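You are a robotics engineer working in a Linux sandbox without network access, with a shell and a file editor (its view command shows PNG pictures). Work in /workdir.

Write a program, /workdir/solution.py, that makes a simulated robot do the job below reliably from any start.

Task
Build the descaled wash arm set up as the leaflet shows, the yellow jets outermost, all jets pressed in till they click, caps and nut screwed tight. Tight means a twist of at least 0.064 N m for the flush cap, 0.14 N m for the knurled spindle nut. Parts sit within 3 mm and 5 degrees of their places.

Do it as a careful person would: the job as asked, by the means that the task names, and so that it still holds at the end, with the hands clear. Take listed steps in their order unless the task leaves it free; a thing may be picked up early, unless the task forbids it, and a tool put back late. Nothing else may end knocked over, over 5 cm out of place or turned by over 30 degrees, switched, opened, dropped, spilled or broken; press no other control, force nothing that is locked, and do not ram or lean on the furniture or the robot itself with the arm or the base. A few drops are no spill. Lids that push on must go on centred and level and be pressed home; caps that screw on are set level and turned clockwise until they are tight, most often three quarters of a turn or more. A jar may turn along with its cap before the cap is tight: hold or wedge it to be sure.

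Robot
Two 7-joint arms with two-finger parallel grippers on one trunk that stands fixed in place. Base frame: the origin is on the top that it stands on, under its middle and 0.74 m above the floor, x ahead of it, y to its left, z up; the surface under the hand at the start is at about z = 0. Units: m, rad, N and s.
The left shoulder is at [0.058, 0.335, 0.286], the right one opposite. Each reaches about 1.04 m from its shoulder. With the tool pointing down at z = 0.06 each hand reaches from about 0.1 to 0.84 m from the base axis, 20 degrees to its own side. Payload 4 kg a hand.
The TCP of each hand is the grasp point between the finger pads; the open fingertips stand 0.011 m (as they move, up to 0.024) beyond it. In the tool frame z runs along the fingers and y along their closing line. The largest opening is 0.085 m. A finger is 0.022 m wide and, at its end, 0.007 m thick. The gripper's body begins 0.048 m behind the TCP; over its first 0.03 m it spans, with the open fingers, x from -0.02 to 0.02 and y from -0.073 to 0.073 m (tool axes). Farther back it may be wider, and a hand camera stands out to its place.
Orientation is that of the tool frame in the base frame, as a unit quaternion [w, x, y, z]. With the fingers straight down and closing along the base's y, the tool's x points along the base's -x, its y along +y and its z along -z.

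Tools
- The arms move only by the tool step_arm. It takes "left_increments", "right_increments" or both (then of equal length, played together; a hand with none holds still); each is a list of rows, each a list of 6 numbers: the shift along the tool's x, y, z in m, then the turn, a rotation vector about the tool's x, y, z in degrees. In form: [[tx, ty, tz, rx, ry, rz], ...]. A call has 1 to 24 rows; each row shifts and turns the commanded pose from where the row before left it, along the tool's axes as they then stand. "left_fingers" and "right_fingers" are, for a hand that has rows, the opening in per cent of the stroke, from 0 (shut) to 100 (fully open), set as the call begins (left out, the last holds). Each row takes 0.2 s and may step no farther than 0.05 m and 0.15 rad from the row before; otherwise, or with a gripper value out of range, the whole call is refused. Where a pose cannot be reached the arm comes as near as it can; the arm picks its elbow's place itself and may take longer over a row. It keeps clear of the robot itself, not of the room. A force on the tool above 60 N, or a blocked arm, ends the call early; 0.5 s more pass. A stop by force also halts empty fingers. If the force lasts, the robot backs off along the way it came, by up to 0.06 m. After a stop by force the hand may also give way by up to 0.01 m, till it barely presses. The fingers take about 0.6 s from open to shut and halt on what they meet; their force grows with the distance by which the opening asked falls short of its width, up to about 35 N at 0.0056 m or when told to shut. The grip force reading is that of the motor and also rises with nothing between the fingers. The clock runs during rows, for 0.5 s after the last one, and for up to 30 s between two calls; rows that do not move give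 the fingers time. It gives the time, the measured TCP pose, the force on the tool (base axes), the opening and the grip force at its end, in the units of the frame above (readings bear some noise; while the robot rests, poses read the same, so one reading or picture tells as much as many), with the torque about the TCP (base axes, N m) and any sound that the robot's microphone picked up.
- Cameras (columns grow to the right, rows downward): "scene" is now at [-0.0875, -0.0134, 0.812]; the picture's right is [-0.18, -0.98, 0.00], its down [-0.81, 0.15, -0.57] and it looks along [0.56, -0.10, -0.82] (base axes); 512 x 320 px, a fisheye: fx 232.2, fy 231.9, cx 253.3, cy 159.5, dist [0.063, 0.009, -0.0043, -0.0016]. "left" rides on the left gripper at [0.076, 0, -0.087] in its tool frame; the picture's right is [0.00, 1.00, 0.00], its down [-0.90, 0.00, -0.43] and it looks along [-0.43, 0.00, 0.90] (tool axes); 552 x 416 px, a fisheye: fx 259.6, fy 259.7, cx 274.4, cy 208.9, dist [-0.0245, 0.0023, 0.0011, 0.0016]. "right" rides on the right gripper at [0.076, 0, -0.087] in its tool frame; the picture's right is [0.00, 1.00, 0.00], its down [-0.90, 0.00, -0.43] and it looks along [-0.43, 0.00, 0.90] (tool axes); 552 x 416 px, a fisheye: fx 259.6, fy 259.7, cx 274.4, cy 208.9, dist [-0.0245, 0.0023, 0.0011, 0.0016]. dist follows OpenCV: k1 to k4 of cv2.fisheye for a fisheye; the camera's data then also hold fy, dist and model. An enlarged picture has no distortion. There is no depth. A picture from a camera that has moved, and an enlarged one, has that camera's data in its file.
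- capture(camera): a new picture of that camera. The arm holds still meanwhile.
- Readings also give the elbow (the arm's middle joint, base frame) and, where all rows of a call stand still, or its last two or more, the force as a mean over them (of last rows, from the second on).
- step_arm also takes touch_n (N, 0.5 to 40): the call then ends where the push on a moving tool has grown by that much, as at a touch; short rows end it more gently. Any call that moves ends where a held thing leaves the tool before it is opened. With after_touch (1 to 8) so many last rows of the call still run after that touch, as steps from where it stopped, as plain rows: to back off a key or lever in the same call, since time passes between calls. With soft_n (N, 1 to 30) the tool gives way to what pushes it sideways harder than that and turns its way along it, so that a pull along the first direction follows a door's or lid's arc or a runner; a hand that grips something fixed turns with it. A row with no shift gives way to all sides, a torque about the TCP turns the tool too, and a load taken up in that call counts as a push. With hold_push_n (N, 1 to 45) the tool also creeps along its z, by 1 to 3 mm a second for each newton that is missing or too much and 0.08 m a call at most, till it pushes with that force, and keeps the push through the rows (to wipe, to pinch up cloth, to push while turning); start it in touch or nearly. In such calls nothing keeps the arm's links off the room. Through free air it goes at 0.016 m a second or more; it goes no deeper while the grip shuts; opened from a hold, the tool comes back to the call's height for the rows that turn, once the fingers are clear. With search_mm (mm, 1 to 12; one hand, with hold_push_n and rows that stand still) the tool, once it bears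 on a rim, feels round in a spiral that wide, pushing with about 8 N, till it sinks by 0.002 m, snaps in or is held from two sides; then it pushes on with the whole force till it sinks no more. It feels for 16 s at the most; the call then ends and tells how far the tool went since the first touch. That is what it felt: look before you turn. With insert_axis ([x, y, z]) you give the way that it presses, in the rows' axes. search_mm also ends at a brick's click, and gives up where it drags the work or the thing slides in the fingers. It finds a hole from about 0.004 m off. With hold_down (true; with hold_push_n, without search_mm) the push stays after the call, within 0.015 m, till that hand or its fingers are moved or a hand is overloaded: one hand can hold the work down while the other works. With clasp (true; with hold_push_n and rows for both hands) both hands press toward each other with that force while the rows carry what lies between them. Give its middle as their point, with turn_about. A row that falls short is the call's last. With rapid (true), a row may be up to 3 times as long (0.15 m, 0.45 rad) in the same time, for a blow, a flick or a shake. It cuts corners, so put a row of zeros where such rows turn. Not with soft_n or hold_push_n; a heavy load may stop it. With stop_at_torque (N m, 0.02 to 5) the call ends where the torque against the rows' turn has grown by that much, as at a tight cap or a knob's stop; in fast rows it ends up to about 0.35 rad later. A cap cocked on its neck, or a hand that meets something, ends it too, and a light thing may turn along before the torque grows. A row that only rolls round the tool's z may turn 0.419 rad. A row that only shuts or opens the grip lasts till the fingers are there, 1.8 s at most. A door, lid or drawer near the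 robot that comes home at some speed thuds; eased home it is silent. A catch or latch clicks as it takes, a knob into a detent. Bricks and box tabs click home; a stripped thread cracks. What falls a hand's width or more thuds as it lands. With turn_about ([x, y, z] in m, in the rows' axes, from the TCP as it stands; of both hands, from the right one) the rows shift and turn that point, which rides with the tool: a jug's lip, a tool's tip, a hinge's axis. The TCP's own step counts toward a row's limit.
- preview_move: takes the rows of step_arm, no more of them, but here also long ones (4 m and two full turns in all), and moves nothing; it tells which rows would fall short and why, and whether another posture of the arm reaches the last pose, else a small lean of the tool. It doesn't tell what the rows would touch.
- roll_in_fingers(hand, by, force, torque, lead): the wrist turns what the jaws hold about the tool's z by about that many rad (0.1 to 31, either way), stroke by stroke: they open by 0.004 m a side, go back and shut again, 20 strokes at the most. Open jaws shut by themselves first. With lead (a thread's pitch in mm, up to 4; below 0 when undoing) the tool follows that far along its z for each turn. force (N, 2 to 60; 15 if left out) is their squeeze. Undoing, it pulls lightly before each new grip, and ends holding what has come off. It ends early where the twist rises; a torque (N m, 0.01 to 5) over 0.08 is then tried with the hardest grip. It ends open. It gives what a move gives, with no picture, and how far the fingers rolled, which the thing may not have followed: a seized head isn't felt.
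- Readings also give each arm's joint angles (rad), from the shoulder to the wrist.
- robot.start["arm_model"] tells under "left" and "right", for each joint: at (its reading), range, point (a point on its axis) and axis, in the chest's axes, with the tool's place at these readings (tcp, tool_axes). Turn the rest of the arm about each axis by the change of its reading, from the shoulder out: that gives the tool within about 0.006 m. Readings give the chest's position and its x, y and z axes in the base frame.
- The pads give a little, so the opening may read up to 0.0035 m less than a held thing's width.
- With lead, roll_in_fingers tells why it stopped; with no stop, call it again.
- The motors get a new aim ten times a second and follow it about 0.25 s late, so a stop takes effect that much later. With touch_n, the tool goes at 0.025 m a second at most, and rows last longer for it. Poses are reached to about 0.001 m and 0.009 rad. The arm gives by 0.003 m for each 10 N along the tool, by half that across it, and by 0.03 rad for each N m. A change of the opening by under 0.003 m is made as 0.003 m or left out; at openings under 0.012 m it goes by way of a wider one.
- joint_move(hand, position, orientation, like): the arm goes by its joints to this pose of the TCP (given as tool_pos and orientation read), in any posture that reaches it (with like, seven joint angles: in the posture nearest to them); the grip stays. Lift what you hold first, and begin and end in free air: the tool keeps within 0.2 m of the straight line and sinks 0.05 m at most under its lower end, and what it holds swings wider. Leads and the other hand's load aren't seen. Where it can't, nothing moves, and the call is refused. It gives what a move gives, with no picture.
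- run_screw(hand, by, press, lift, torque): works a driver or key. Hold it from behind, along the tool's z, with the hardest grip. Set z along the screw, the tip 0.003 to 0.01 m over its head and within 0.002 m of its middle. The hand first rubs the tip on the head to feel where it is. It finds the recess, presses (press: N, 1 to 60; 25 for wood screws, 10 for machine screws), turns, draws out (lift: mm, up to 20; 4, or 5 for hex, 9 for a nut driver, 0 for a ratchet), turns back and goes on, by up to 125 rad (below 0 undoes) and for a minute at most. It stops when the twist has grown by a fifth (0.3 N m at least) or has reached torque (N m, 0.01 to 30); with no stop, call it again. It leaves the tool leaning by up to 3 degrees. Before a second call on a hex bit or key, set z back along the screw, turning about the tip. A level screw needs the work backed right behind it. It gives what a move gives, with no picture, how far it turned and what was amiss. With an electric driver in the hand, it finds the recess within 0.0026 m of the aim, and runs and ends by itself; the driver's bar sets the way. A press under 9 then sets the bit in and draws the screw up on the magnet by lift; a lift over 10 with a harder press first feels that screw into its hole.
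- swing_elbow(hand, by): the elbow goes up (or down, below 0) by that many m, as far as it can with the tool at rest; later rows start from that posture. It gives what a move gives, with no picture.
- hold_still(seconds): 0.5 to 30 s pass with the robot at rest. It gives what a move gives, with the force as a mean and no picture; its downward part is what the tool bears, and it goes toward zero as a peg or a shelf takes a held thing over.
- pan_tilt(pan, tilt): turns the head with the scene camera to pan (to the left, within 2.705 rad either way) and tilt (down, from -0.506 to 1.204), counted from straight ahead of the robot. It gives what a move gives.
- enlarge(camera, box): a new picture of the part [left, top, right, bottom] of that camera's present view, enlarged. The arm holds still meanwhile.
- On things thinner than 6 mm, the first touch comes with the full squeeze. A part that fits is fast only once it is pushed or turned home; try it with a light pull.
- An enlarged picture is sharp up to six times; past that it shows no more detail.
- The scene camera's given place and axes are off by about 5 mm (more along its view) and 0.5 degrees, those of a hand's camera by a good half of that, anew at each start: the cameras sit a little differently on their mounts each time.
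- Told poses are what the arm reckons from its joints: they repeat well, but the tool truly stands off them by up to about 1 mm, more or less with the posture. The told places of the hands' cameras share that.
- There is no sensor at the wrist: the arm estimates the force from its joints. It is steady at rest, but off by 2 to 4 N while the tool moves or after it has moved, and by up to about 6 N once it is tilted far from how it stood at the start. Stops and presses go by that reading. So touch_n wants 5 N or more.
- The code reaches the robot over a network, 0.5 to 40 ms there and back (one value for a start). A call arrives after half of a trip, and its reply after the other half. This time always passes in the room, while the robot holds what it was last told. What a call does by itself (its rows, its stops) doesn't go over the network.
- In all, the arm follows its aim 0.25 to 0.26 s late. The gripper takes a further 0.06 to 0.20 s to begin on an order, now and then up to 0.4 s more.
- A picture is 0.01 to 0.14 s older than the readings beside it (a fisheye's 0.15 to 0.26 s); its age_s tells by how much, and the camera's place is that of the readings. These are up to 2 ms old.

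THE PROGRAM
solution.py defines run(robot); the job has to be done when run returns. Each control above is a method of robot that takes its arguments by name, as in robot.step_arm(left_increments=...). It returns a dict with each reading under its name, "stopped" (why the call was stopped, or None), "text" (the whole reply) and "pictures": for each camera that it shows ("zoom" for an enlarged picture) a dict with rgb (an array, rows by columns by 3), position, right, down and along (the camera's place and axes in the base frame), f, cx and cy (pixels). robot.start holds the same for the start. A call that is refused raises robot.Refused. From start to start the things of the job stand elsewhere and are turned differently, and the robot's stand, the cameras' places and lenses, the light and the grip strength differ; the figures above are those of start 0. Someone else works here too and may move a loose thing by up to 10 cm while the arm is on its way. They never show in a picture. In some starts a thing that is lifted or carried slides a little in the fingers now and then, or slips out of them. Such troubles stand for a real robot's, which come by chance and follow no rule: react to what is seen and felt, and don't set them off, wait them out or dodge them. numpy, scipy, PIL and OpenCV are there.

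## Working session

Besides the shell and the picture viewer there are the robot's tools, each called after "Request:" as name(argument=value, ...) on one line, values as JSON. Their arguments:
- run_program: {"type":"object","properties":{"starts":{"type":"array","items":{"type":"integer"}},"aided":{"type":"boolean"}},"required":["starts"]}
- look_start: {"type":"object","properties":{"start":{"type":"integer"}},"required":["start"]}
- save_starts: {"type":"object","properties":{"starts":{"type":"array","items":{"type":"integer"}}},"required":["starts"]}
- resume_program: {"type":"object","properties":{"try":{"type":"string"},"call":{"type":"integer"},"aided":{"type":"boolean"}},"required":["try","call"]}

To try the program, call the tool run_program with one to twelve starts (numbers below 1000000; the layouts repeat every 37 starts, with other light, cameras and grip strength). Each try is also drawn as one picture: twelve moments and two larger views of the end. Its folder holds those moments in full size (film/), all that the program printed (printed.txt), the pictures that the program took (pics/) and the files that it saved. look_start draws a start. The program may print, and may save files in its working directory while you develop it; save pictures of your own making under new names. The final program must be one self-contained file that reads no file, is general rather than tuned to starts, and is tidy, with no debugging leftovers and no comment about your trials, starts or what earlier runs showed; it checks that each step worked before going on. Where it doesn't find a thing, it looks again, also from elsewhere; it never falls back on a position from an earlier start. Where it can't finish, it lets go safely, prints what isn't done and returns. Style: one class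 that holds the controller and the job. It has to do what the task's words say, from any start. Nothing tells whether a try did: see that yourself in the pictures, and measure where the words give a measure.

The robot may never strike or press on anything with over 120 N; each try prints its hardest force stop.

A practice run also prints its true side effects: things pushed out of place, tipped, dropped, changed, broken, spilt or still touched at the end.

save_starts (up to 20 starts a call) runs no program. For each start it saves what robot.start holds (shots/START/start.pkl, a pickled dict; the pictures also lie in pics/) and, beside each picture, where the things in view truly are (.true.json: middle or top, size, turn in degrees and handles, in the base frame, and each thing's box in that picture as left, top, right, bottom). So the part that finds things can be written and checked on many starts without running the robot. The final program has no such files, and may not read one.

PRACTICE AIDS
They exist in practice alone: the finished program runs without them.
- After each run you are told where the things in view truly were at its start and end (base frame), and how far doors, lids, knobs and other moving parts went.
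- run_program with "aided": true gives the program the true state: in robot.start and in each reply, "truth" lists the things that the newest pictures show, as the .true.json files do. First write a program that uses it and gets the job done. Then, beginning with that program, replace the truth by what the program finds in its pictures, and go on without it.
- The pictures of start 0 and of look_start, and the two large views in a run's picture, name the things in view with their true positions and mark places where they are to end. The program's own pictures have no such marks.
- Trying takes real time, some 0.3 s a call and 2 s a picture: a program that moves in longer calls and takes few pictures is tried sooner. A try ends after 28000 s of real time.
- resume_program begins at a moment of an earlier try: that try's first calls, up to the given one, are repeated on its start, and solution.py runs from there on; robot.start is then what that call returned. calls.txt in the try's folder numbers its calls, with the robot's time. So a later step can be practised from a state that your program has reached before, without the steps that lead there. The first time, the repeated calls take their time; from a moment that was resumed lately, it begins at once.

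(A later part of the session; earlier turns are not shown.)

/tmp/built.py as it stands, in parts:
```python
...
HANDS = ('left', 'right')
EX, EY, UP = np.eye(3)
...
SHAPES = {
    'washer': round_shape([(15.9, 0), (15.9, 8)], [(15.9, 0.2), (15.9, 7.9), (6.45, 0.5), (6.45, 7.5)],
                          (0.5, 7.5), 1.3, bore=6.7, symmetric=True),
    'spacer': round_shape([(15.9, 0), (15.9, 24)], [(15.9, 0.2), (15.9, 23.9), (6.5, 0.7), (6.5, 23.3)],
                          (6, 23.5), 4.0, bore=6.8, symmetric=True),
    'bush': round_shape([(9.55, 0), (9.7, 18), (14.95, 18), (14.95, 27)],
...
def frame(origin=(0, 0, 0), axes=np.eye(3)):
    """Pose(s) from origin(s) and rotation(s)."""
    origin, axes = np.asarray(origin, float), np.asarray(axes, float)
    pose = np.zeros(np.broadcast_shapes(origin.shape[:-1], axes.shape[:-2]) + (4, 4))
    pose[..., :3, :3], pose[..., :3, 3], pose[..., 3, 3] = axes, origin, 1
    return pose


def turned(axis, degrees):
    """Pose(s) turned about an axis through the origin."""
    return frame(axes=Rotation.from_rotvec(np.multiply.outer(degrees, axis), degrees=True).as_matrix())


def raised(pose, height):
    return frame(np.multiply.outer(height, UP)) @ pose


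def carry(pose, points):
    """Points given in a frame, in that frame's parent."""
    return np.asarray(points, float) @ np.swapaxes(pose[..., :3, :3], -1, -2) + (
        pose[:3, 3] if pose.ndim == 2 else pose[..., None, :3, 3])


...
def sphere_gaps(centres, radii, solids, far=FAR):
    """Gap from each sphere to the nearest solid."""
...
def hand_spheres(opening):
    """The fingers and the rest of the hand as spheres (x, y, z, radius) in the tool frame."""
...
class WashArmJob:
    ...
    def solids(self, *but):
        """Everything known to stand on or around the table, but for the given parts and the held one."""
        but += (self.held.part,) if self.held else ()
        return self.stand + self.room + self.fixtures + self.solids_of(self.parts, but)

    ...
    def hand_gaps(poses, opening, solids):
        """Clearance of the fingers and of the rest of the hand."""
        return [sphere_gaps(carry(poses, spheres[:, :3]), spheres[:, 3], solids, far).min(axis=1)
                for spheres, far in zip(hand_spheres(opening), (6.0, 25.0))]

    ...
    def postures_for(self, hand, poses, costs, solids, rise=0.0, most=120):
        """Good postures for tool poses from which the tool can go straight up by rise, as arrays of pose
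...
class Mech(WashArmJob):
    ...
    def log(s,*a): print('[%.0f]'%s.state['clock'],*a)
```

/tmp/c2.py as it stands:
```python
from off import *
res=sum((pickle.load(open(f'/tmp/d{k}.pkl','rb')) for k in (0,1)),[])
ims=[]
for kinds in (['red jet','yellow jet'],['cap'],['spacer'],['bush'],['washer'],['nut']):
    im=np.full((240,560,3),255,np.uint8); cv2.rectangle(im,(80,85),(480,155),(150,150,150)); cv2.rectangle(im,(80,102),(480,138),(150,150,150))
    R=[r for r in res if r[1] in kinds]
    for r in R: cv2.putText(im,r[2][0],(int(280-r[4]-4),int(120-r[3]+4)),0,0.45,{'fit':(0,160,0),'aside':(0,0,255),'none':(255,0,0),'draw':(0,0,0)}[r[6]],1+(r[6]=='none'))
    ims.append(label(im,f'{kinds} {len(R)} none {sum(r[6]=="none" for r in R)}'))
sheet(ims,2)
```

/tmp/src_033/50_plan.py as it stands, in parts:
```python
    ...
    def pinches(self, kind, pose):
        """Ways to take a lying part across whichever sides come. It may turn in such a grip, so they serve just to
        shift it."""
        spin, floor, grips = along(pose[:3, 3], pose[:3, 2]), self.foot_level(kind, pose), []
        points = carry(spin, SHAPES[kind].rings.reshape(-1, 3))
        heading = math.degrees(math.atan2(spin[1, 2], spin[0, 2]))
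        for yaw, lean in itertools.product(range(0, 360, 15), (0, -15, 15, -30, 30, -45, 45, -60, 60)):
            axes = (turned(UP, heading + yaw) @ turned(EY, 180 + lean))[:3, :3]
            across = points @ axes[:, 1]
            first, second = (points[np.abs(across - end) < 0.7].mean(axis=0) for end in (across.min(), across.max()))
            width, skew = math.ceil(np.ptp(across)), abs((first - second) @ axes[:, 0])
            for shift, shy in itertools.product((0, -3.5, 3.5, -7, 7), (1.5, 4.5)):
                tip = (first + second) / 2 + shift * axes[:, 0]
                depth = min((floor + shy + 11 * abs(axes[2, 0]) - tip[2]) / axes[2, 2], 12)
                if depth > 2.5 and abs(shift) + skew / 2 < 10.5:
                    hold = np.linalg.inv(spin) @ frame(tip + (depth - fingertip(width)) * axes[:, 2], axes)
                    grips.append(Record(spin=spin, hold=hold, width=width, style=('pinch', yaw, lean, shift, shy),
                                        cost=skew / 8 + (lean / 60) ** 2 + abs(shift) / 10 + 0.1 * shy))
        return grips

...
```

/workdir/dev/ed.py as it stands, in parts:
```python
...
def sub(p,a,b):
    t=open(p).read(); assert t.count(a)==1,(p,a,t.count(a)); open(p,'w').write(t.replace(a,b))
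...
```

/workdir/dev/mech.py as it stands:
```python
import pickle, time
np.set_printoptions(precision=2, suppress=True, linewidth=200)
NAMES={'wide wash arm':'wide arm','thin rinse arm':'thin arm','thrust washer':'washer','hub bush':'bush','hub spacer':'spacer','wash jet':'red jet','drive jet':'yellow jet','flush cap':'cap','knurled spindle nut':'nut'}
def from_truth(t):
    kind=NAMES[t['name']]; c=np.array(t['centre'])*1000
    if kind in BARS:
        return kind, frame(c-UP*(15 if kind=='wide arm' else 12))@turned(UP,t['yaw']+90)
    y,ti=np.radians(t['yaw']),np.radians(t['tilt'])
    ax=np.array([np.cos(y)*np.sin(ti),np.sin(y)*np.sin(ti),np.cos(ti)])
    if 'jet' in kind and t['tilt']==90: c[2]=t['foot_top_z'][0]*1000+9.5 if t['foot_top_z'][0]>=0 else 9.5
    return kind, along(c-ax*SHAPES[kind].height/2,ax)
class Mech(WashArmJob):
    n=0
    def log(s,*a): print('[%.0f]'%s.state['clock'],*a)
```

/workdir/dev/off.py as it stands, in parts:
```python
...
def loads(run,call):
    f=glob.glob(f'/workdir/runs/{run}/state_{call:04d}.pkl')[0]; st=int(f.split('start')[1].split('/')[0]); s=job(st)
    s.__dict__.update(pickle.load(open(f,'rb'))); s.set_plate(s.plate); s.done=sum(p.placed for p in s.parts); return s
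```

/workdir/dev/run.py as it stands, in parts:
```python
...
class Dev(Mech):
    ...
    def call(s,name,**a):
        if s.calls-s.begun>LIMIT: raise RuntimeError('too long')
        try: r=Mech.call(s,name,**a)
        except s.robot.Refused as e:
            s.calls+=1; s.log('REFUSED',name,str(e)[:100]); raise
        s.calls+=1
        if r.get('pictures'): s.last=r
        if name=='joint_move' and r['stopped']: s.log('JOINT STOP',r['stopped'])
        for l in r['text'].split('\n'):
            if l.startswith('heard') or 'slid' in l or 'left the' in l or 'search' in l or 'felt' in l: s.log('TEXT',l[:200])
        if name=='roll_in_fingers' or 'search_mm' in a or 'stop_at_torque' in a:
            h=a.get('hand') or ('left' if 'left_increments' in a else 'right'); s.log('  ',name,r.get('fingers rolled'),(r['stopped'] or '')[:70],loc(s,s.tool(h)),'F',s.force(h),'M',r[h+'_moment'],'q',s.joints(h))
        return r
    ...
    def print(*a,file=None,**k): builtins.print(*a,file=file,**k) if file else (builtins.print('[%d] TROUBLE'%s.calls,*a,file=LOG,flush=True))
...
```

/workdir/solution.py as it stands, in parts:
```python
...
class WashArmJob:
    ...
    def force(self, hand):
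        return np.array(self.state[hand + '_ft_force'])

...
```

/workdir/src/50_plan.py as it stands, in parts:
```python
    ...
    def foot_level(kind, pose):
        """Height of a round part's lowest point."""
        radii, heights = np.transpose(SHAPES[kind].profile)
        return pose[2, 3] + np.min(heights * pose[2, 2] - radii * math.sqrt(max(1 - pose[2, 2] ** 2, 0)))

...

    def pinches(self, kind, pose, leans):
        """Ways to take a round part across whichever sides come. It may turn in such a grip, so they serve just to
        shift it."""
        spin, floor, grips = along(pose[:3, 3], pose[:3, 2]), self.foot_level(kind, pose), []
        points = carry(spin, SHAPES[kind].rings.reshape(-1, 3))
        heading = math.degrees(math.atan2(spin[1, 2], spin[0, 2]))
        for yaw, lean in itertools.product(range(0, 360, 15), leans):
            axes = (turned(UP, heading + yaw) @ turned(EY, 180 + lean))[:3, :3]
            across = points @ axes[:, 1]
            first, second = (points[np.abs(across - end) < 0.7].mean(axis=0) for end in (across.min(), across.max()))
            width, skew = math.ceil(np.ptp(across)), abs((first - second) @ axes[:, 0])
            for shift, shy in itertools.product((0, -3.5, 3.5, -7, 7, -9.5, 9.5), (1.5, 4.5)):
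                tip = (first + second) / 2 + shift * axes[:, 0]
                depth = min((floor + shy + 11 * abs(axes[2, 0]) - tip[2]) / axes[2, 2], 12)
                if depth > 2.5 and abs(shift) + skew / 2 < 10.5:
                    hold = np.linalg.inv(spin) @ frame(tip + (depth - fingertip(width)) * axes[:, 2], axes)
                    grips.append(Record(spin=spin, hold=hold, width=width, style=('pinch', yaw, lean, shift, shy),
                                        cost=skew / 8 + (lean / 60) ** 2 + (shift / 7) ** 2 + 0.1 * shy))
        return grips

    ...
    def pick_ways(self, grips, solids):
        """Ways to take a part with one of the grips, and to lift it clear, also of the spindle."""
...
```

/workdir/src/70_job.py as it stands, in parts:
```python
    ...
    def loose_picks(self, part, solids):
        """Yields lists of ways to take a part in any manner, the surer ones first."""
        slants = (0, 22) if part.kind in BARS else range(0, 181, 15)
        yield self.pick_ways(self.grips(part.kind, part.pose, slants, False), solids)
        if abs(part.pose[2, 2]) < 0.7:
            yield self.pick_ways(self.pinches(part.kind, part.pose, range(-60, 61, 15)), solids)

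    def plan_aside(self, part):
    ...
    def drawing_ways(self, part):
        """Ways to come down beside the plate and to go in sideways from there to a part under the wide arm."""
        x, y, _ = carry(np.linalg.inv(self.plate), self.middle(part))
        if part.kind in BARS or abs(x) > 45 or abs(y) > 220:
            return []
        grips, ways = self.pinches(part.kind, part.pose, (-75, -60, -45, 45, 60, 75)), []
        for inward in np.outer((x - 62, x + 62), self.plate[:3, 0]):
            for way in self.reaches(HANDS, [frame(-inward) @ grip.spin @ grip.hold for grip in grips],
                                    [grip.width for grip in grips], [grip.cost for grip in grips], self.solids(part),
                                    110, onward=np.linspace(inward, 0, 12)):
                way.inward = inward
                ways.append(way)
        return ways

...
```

View /tmp/v.png

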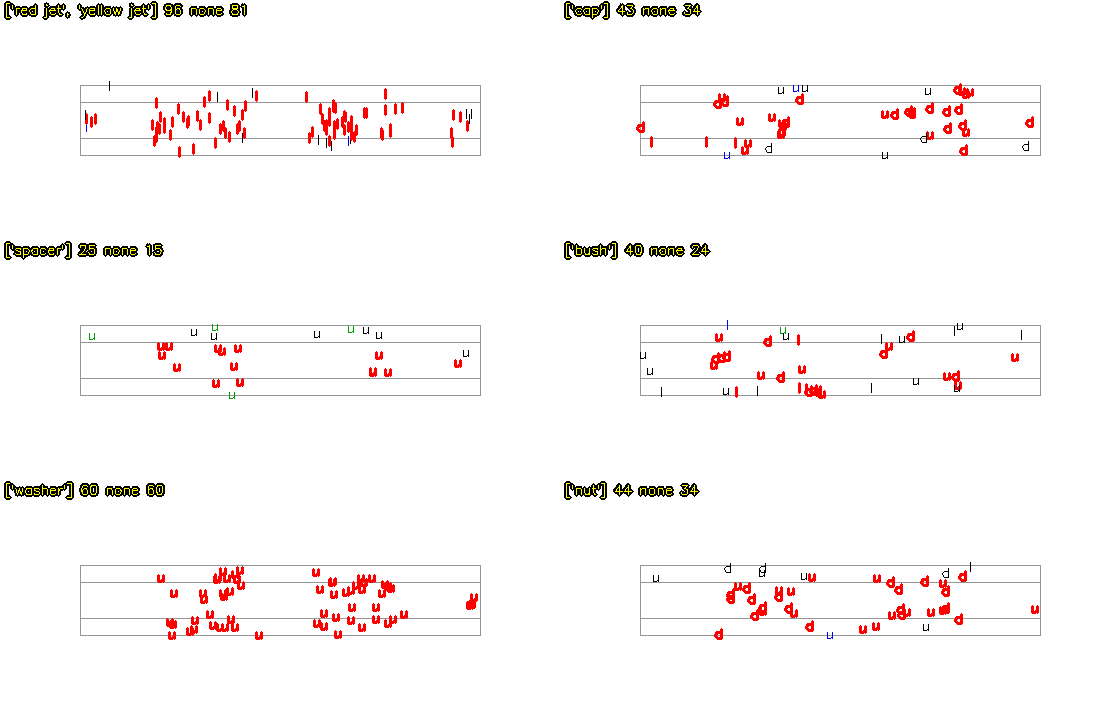

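```bash
cd /workdir; cat > /tmp/c4.py <<'EOF'
from off import *
def state_at(run,kind,k):
    c=[int(l[1:].split()[0]) for l in open(f'runs/{run}/log.txt') if 'STEP '+kind in l][k]
    return loads(run,c)
for run,kind,k,x,y,yaw,tilt in [('033_start17','yellow jet',-1,-12,-80,40,90),('033_start17','yellow jet',-1,12,80,90,90),('033_start17','cap',-1,-15,-80,0,0),('033_start17','washer',-1,-20,-80,0,0)]:
    s=state_at(run,kind,k)
    s.state['left_joint angles']=[0.9,-0.3,-2.4,1.3,0,1.6,0]; s.state['right_joint angles']=[0.9,-0.3,-2.4,1.3,0,1.6,0]
    part=next(p for p in s.parts if p.kind==kind and not p.placed); sh=SHAPES[kind]
    P=s.plate@frame((x,y,0))@turned(UP,yaw)@turned(EY,tilt)@frame(-sh.height/2*UP); part.pose=raised(P,10-s.foot_level(kind,P))
    sol=s.solids(part)
    for lean in (45,60,68,75):
        G=s.pinches(kind,part.pose,(-lean,lean))
        if not G: print(kind,lean,'no grips'); continue
        g=np.array([[v[0] for v in s.hand_gaps((q.spin@q.hold)[None],q.width+5,sol)] for q in G])
        ok=(g[:,0]>.8)&(g[:,1]>0)
        poses=np.array([q.spin@q.hold for q in G])
        n=[len(s.postures_for(h,poses[ok],np.zeros(ok.sum()),sol,np.full(ok.sum(),80.))[0]) if ok.any() else 0 for h in HANDS]
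        print(kind,lean,len(G),'fingers ok',(g[:,0]>.8).sum(),'best %.1f'%g[:,0].max(),'body ok',(g[:,1]>0).sum(),'best %.1f'%g[:,1].max(),'both',ok.sum(),'postures',n)
        if (g[:,0]>.8).any() and not ok.any():
            k_=np.argmax(np.where(g[:,0]>.8,g[:,1],-99)); b=hand_spheres(G[k_].width+5)[1]; gg=sphere_gaps(carry(poses[k_],b[:,:3]),b[:,3],sol); print('    worst',b[np.argmin(gg)],gg.min(),carry(np.linalg.inv(s.plate)@poses[k_],b[np.argmin(gg),:3]))
EOF
./pp /tmp/c4.py
```

```text
yellow jet 45 160 fingers ok 0 best -5.1 body ok 2 best 1.1 both 0 postures [0, 0]
yellow jet 60 176 fingers ok 0 best -0.7 body ok 4 best 10.0 both 0 postures [0, 0]
yellow jet 68 192 fingers ok 0 best 0.1 body ok 5 best 11.3 both 0 postures [0, 0]
yellow jet 75 208 fingers ok 6 best 1.6 body ok 0 best -3.4 both 0 postures [0, 0]
    worst [-47.   8. -91.  13.] -6.411176236531631 [-129.57 -107.88    6.59]
yellow jet 45 160 fingers ok 0 best -4.4 body ok 4 best 2.2 both 0 postures [0, 0]
yellow jet 60 176 fingers ok 0 best -0.7 body ok 8 best 6.4 both 0 postures [0, 0]
yellow jet 68 192 fingers ok 0 best 0.3 body ok 0 best -0.5 both 0 postures [0, 0]
yellow jet 75 208 fingers ok 4 best 1.7 body ok 0 best -11.5 both 0 postures [0, 0]
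    worst [   0.    0. -309.   62.] -58.141366360159736 [320.25  -2.29 108.32]
cap 45 144 fingers ok 0 best -4.1 body ok 4 best 2.8 both 0 postures [0, 0]
cap 60 144 fingers ok 0 best -0.8 body ok 6 best 12.1 both 0 postures [0, 0]
cap 68 144 fingers ok 0 best 0.0 body ok 6 best 9.1 both 0 postures [0, 0]
cap 75 144 fingers ok 2 best 1.1 body ok 0 best -3.5 both 0 postures [0, 0]
    worst [-47.   8. -91.  13.] -6.521183300161901 [-126.58  -87.56    6.48]
washer 45 no grips
washer 60 no grips
washer 68 48 fingers ok 2 best 1.9 body ok 2 best 8.1 both 1 postures [1, 1]
washer 75 48 fingers ok 8 best 1.8 body ok 0 best -6.6 both 0 postures [0, 0]
    worst [-47.   8. -91.  13.] -6.592095502673274 [-136.59  -87.54    6.41]
```

```bash
cd /workdir; cat > /tmp/e.py <<'EOF'
from ed import *
p='src/50_plan.py'
sub(p,'def pinches(self, kind, pose, leans):','def pinches(self, kind, pose, leans, shifts):')
sub(p,'''itertools.product((0, -3.5, 3.5, -7, 7, -9.5, 9.5), (1.5, 4.5)):''','''itertools.product(shifts, (1.5, 4.5)):''')
sub(p,'''cost=skew / 8 + (lean / 60) ** 2 + (shift / 7) ** 2 + 0.1 * shy))''','''cost=skew / 8 + (lean / 60) ** 2 + abs(shift) / 10 + 0.1 * shy))''')
p='src/70_job.py'
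sub(p,'''            yield self.pick_ways(self.pinches(part.kind, part.pose, range(-60, 61, 15)), solids)
''','''            grips = self.pinches(part.kind, part.pose, range(-60, 61, 15), np.arange(-7, 7.1, 3.5))
            yield self.pick_ways(grips, solids)
''')
sub(p,'''self.pinches(part.kind, part.pose, (-75, -60, -45, 45, 60, 75)), []''','''self.pinches(part.kind, part.pose, (-69, -60, -45, 45, 60, 69), range(-10, 11)), []''')
EOF
./pp /tmp/e.py; ./pp /tmp/c3.py 0 & ./pp /tmp/c3.py 1; wait; ./pp /tmp/c2.py
```

```text
spacer up 5 -99 0 0.4s []
yellow jet lie -17 122 0 0.4s []
cap down 31 -118 16 0.4s [('right', '', np.float64(39.0), np.float64(1.9))]
washer up 29 58 16 0.1s [('left', '', np.float64(48.0), np.float64(2.0))]
red jet lie -22 -174 0 0.4s []
cap down -29 71 265 0.5s [('right', '', np.float64(45.0), np.float64(1.1))]
spacer up 9 58 0 0.5s []
yellow jet lie -10 -49 0 0.4s []
nut down 19 -84 0 0.5s []
washer up 16 -105 0 0.1s []
washer up 12 -110 0 0.1s []
yellow jet lie 15 -55 0 0.4s []
bush down -17 59 0 0.1s []
spacer up -23 64 0 0.5s []
washer up 23 -91 0 0.1s []
cap down 19 116 0 0.4s []
```

View /tmp/v.png

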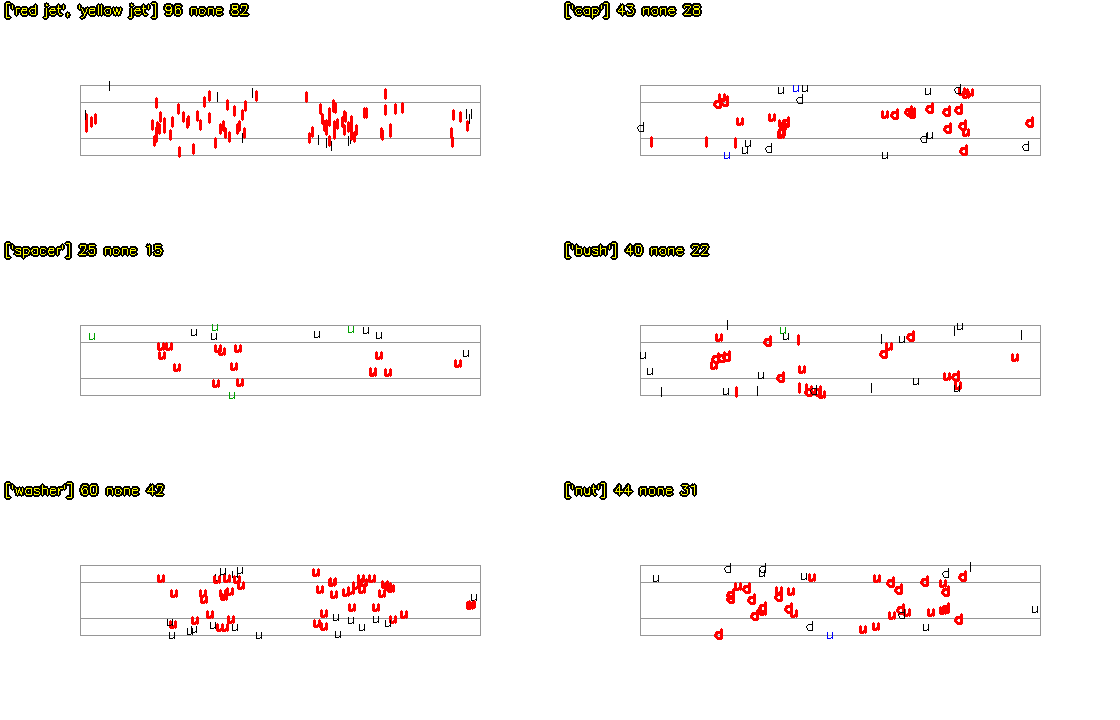

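```bash
cd /workdir; cp -r src dev/src_draw; cp /tmp/src_033/*.py src/; grep -n "rises\[left\] += 25" src/50_plan.py; grep -c draw_out src/70_job.py; ls shots | tr '\n' ' '; ./mk 033_start20 263; cat >> solution.py <<'EOF'
def HOOK(s):
    step=s.step
    def logged(hand,rows,*a,**k):
        r=step(hand,rows,*a,**k)
        if r['stopped']: s.log('STOPPED',r['stopped'][:150],s.force(hand))
        return r
    s.step=logged
    set_on=s.set_on
    def once(*a):
        set_on(*a); raise SystemError('end of test')
    s.set_on=once
EOF
sed -i "s/if name=='joint_move' and r\['stopped'\]: s.log('JOINT STOP',r\['stopped'\])/if name=='joint_move' and r['stopped']: s.log('JOINT STOP',r['stopped'])\n        elif r.get('stopped') and not any(w in r['stopped'] for w in ('as was asked','left the tool','twist','torque')): s.log('STEP STOP',name,r['stopped'][:160])/" dev/run.py; grep -n "STEP STOP" dev/run.py | cut -c1-80
```

```text
112:                rises[left] += 25
0
0 1 10 11 12 13 14 15 16 17 18 19 2 20 21 22 23 24 3 4 5 6 7 8 9 35:        elif r.get('stopped') and not any(w in r['stopped'] for w in ('as was
```

Request:
resume_program(try="033_start20", call=260, aided=true)

```text
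start 20: the program ran to its end; ended at 638 s after 72 calls; force stops 0; side effects: none; picture: runs/034_start20/film.png
truly, at the start (base frame, m): wide wash arm middle [0.332, 0.077, 0.029], turned -89.0 degrees; thin rinse arm middle [0.402, 0.078, 0.026], turned -89.0 degrees; thrust washer middle [0.543, 0.401, 0.004], turned -129.0 degrees; thrust washer middle [0.141, 0.139, 0.004], turned 162.0 degrees; hub bush middle [0.062, 0.228, 0.014], turned -65.0 degrees; hub bush middle [0.318, 0.501, 0.014], turned -157.0 degrees; hub spacer middle [0.315, 0.378, 0.02], turned 104.0 degrees; drive jet middle [0.165, -0.341, 0.01], turned 159.0 degrees; wash jet middle [0.125, -0.113, 0.01], turned 148.0 degrees; wash jet middle [0.107, 0.08, 0.01], turned 20.0 degrees; wash jet middle [0.233, -0.221, 0.018], turned 81.0 degrees; wash jet middle [0.231, 0.043, 0.02], turned -157.0 degrees; drive jet middle [0.205, -0.347, 0.01], turned 36.0 degrees; flush cap middle [0.113, -0.032, 0.009], turned 143.0 degrees; flush cap middle [0.332, -0.331, 0.009], turned 159.0 degrees; knurled spindle nut middle [0.4, 0.307, 0.016], turned -131.0 degrees
truly, at the end (base frame, m): wide wash arm middle [0.21, 0.081, 0.053], turned -90.0 degrees; thin rinse arm middle [0.402, 0.078, 0.026], turned -89.0 degrees; thrust washer middle [0.543, 0.401, 0.004], turned -129.0 degrees; thrust washer middle [0.21, 0.08, 0.034], turned 146.0 degrees; hub bush middle [0.062, 0.228, 0.014], turned -65.0 degrees; hub bush middle [0.318, 0.501, 0.014], turned -157.0 degrees; hub spacer middle [0.315, 0.378, 0.02], turned 104.0 degrees; drive jet middle [0.165, -0.341, 0.01], turned 159.0 degrees; wash jet middle [0.125, -0.113, 0.01], turned 148.0 degrees; wash jet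 middle [0.107, 0.08, 0.01], turned 20.0 degrees; wash jet middle [0.233, -0.221, 0.018], turned 81.0 degrees; wash jet middle [0.447, -0.201, 0.01], turned -150.0 degrees; drive jet middle [0.205, -0.347, 0.01], turned 36.0 degrees; flush cap middle [0.113, -0.032, 0.009], turned 143.0 degrees; flush cap middle [0.332, -0.331, 0.009], turned 159.0 degrees; knurled spindle nut middle [0.4, 0.307, 0.016], turned -131.0 degrees
FAILED 1 SystemError('end of test')
```

```bash
cd /workdir; cut -c1-200 runs/034_start20/log.txt | head -12; grep FINAL runs/033_start40/log.txt; grep -c REFUSED runs/033_start40/log.txt; c=$(grep FINAL runs/033_start40/log.txt | sed 's/\[\([0-9]*\) .*/\1/'); echo $c; sed -i "s#RESUME\[0\].split(\"start\")\[-1\]}/start.pkl#RESUME[0].split(\"start\")[-1]}/start.pkl#" dev/run.py; grep -n "start.pkl" dev/run.py
```

```text
[263 527] === STEP wide arm (0.0 0.0 38.0|0.00 0.00 1.00 y0.00) cpu 0
[263 527] ASIDE red jet (32.7 -32.2 20.3|-0.92 -0.40 0.00 y46.48)
[263 527] take red jet right (120, 0) open 24.0 cost 3.3 (32.7 -32.2 20.3|-0.92 -0.40 0.00 y46.48)
[276 552]    hover fit 0.77 [57] [-0.22  0.    0.03] gap 18.8
[281 557]    grip sup 0.74 v[58] 1 moved [-0.52  0.15  1.38] [-0.01 -0.47  0.03] (247.0 -291.1 33.2|-0.50 0.87 -0.00 y-75.66) TRUE (233.8 -269.1 33.5|0.59 -0.81 0.00 y-53.96)[0.024, 0.043]
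[285 561]    lower to 14.5 left -0.5 (246.3 -290.9 14.0|-0.50 0.87 0.00 y55.21) F [-1.3 -0.2 -0.8] 
[286 563]    lower to 8.5 left 0.4 (246.4 -290.8 8.9|-0.50 0.87 0.00 y55.21) F [-0.9 -0.8 -0.3] 
[295 574] measure red jet True sup 0.74 v[59, 60] (243.0 -292.7 9.4|-0.50 0.87 0.00 y-88.22) TRUE (248.7 -274.1 9.5|-0.87 -0.50 0.00 y30.04)[-0.003, 0.022]
[295 574] aside done True
[295 574] take wide arm right (0, 0) open 52.0 cost 0.0 (121.8 -3.0 14.0|-0.00 -0.00 1.00 y0.95)
[305 595]    hover fit 0.52 [61] [-0.19 -0.17  0.12] gap 36.0
[311 601]    grip sup 0.48 v[62] 18 moved [ 0.38  0.37 -0.45] [ 0.02 -0.12 -0.16] (-54.0 0.4 176.7|-0.00 -0.00 1.00 y0.21) TRUE (-53.8 1.1 176.0|0.00 0.00 1.00 y0.04)[0.176, 0.206]
[1133 2189] === FINAL
0
1133
97:        st=pickle.load(open(f'/workdir/shots/{RESUME[0].split("start")[-1]}/start.pkl','rb'))
```

Request:
save_starts(starts=[40])

```text
shots/40: start.pkl, pics/000_scene.true.json, pics/000_right.true.json, pics/000_left.true.json
```

```bash
cd /workdir; ls; cat mk; wc -l src/*; df -h . | tail -1; ls runs | tail -20
```

```text
__pycache__
dev
mk
pics
pp
runs
shots
solution.py
src
start0
#!/bin/bash
# ./mk [run call]  builds the dev program, optionally for a resume
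cd /workdir; python3 dev/build.py mech.py run.py
if [ -n "$1" ]; then echo "RESUME=('$1',$2)" >> solution.py; fi
python3 -m py_compile solution.py
   287 src/00_head.py
   116 src/10_kin.py
   121 src/20_world.py
   149 src/30_move.py
    94 src/40_pic.py
    62 src/41_look.py
   143 src/42_fit.py
   156 src/43_find.py
   126 src/44_track.py
   191 src/50_plan.py
   244 src/60_hand.py
   253 src/70_job.py
  1942 total
/dev/vda        252G   12G   71G  14% /
031_start6
031_start7
032_start10
032_start14
032_start22
032_start6
032_start7
033_start10
033_start15
033_start16
033_start17
033_start18
033_start20
033_start21
033_start24
033_start37
033_start38
033_start40
033_start41
034_start20
```

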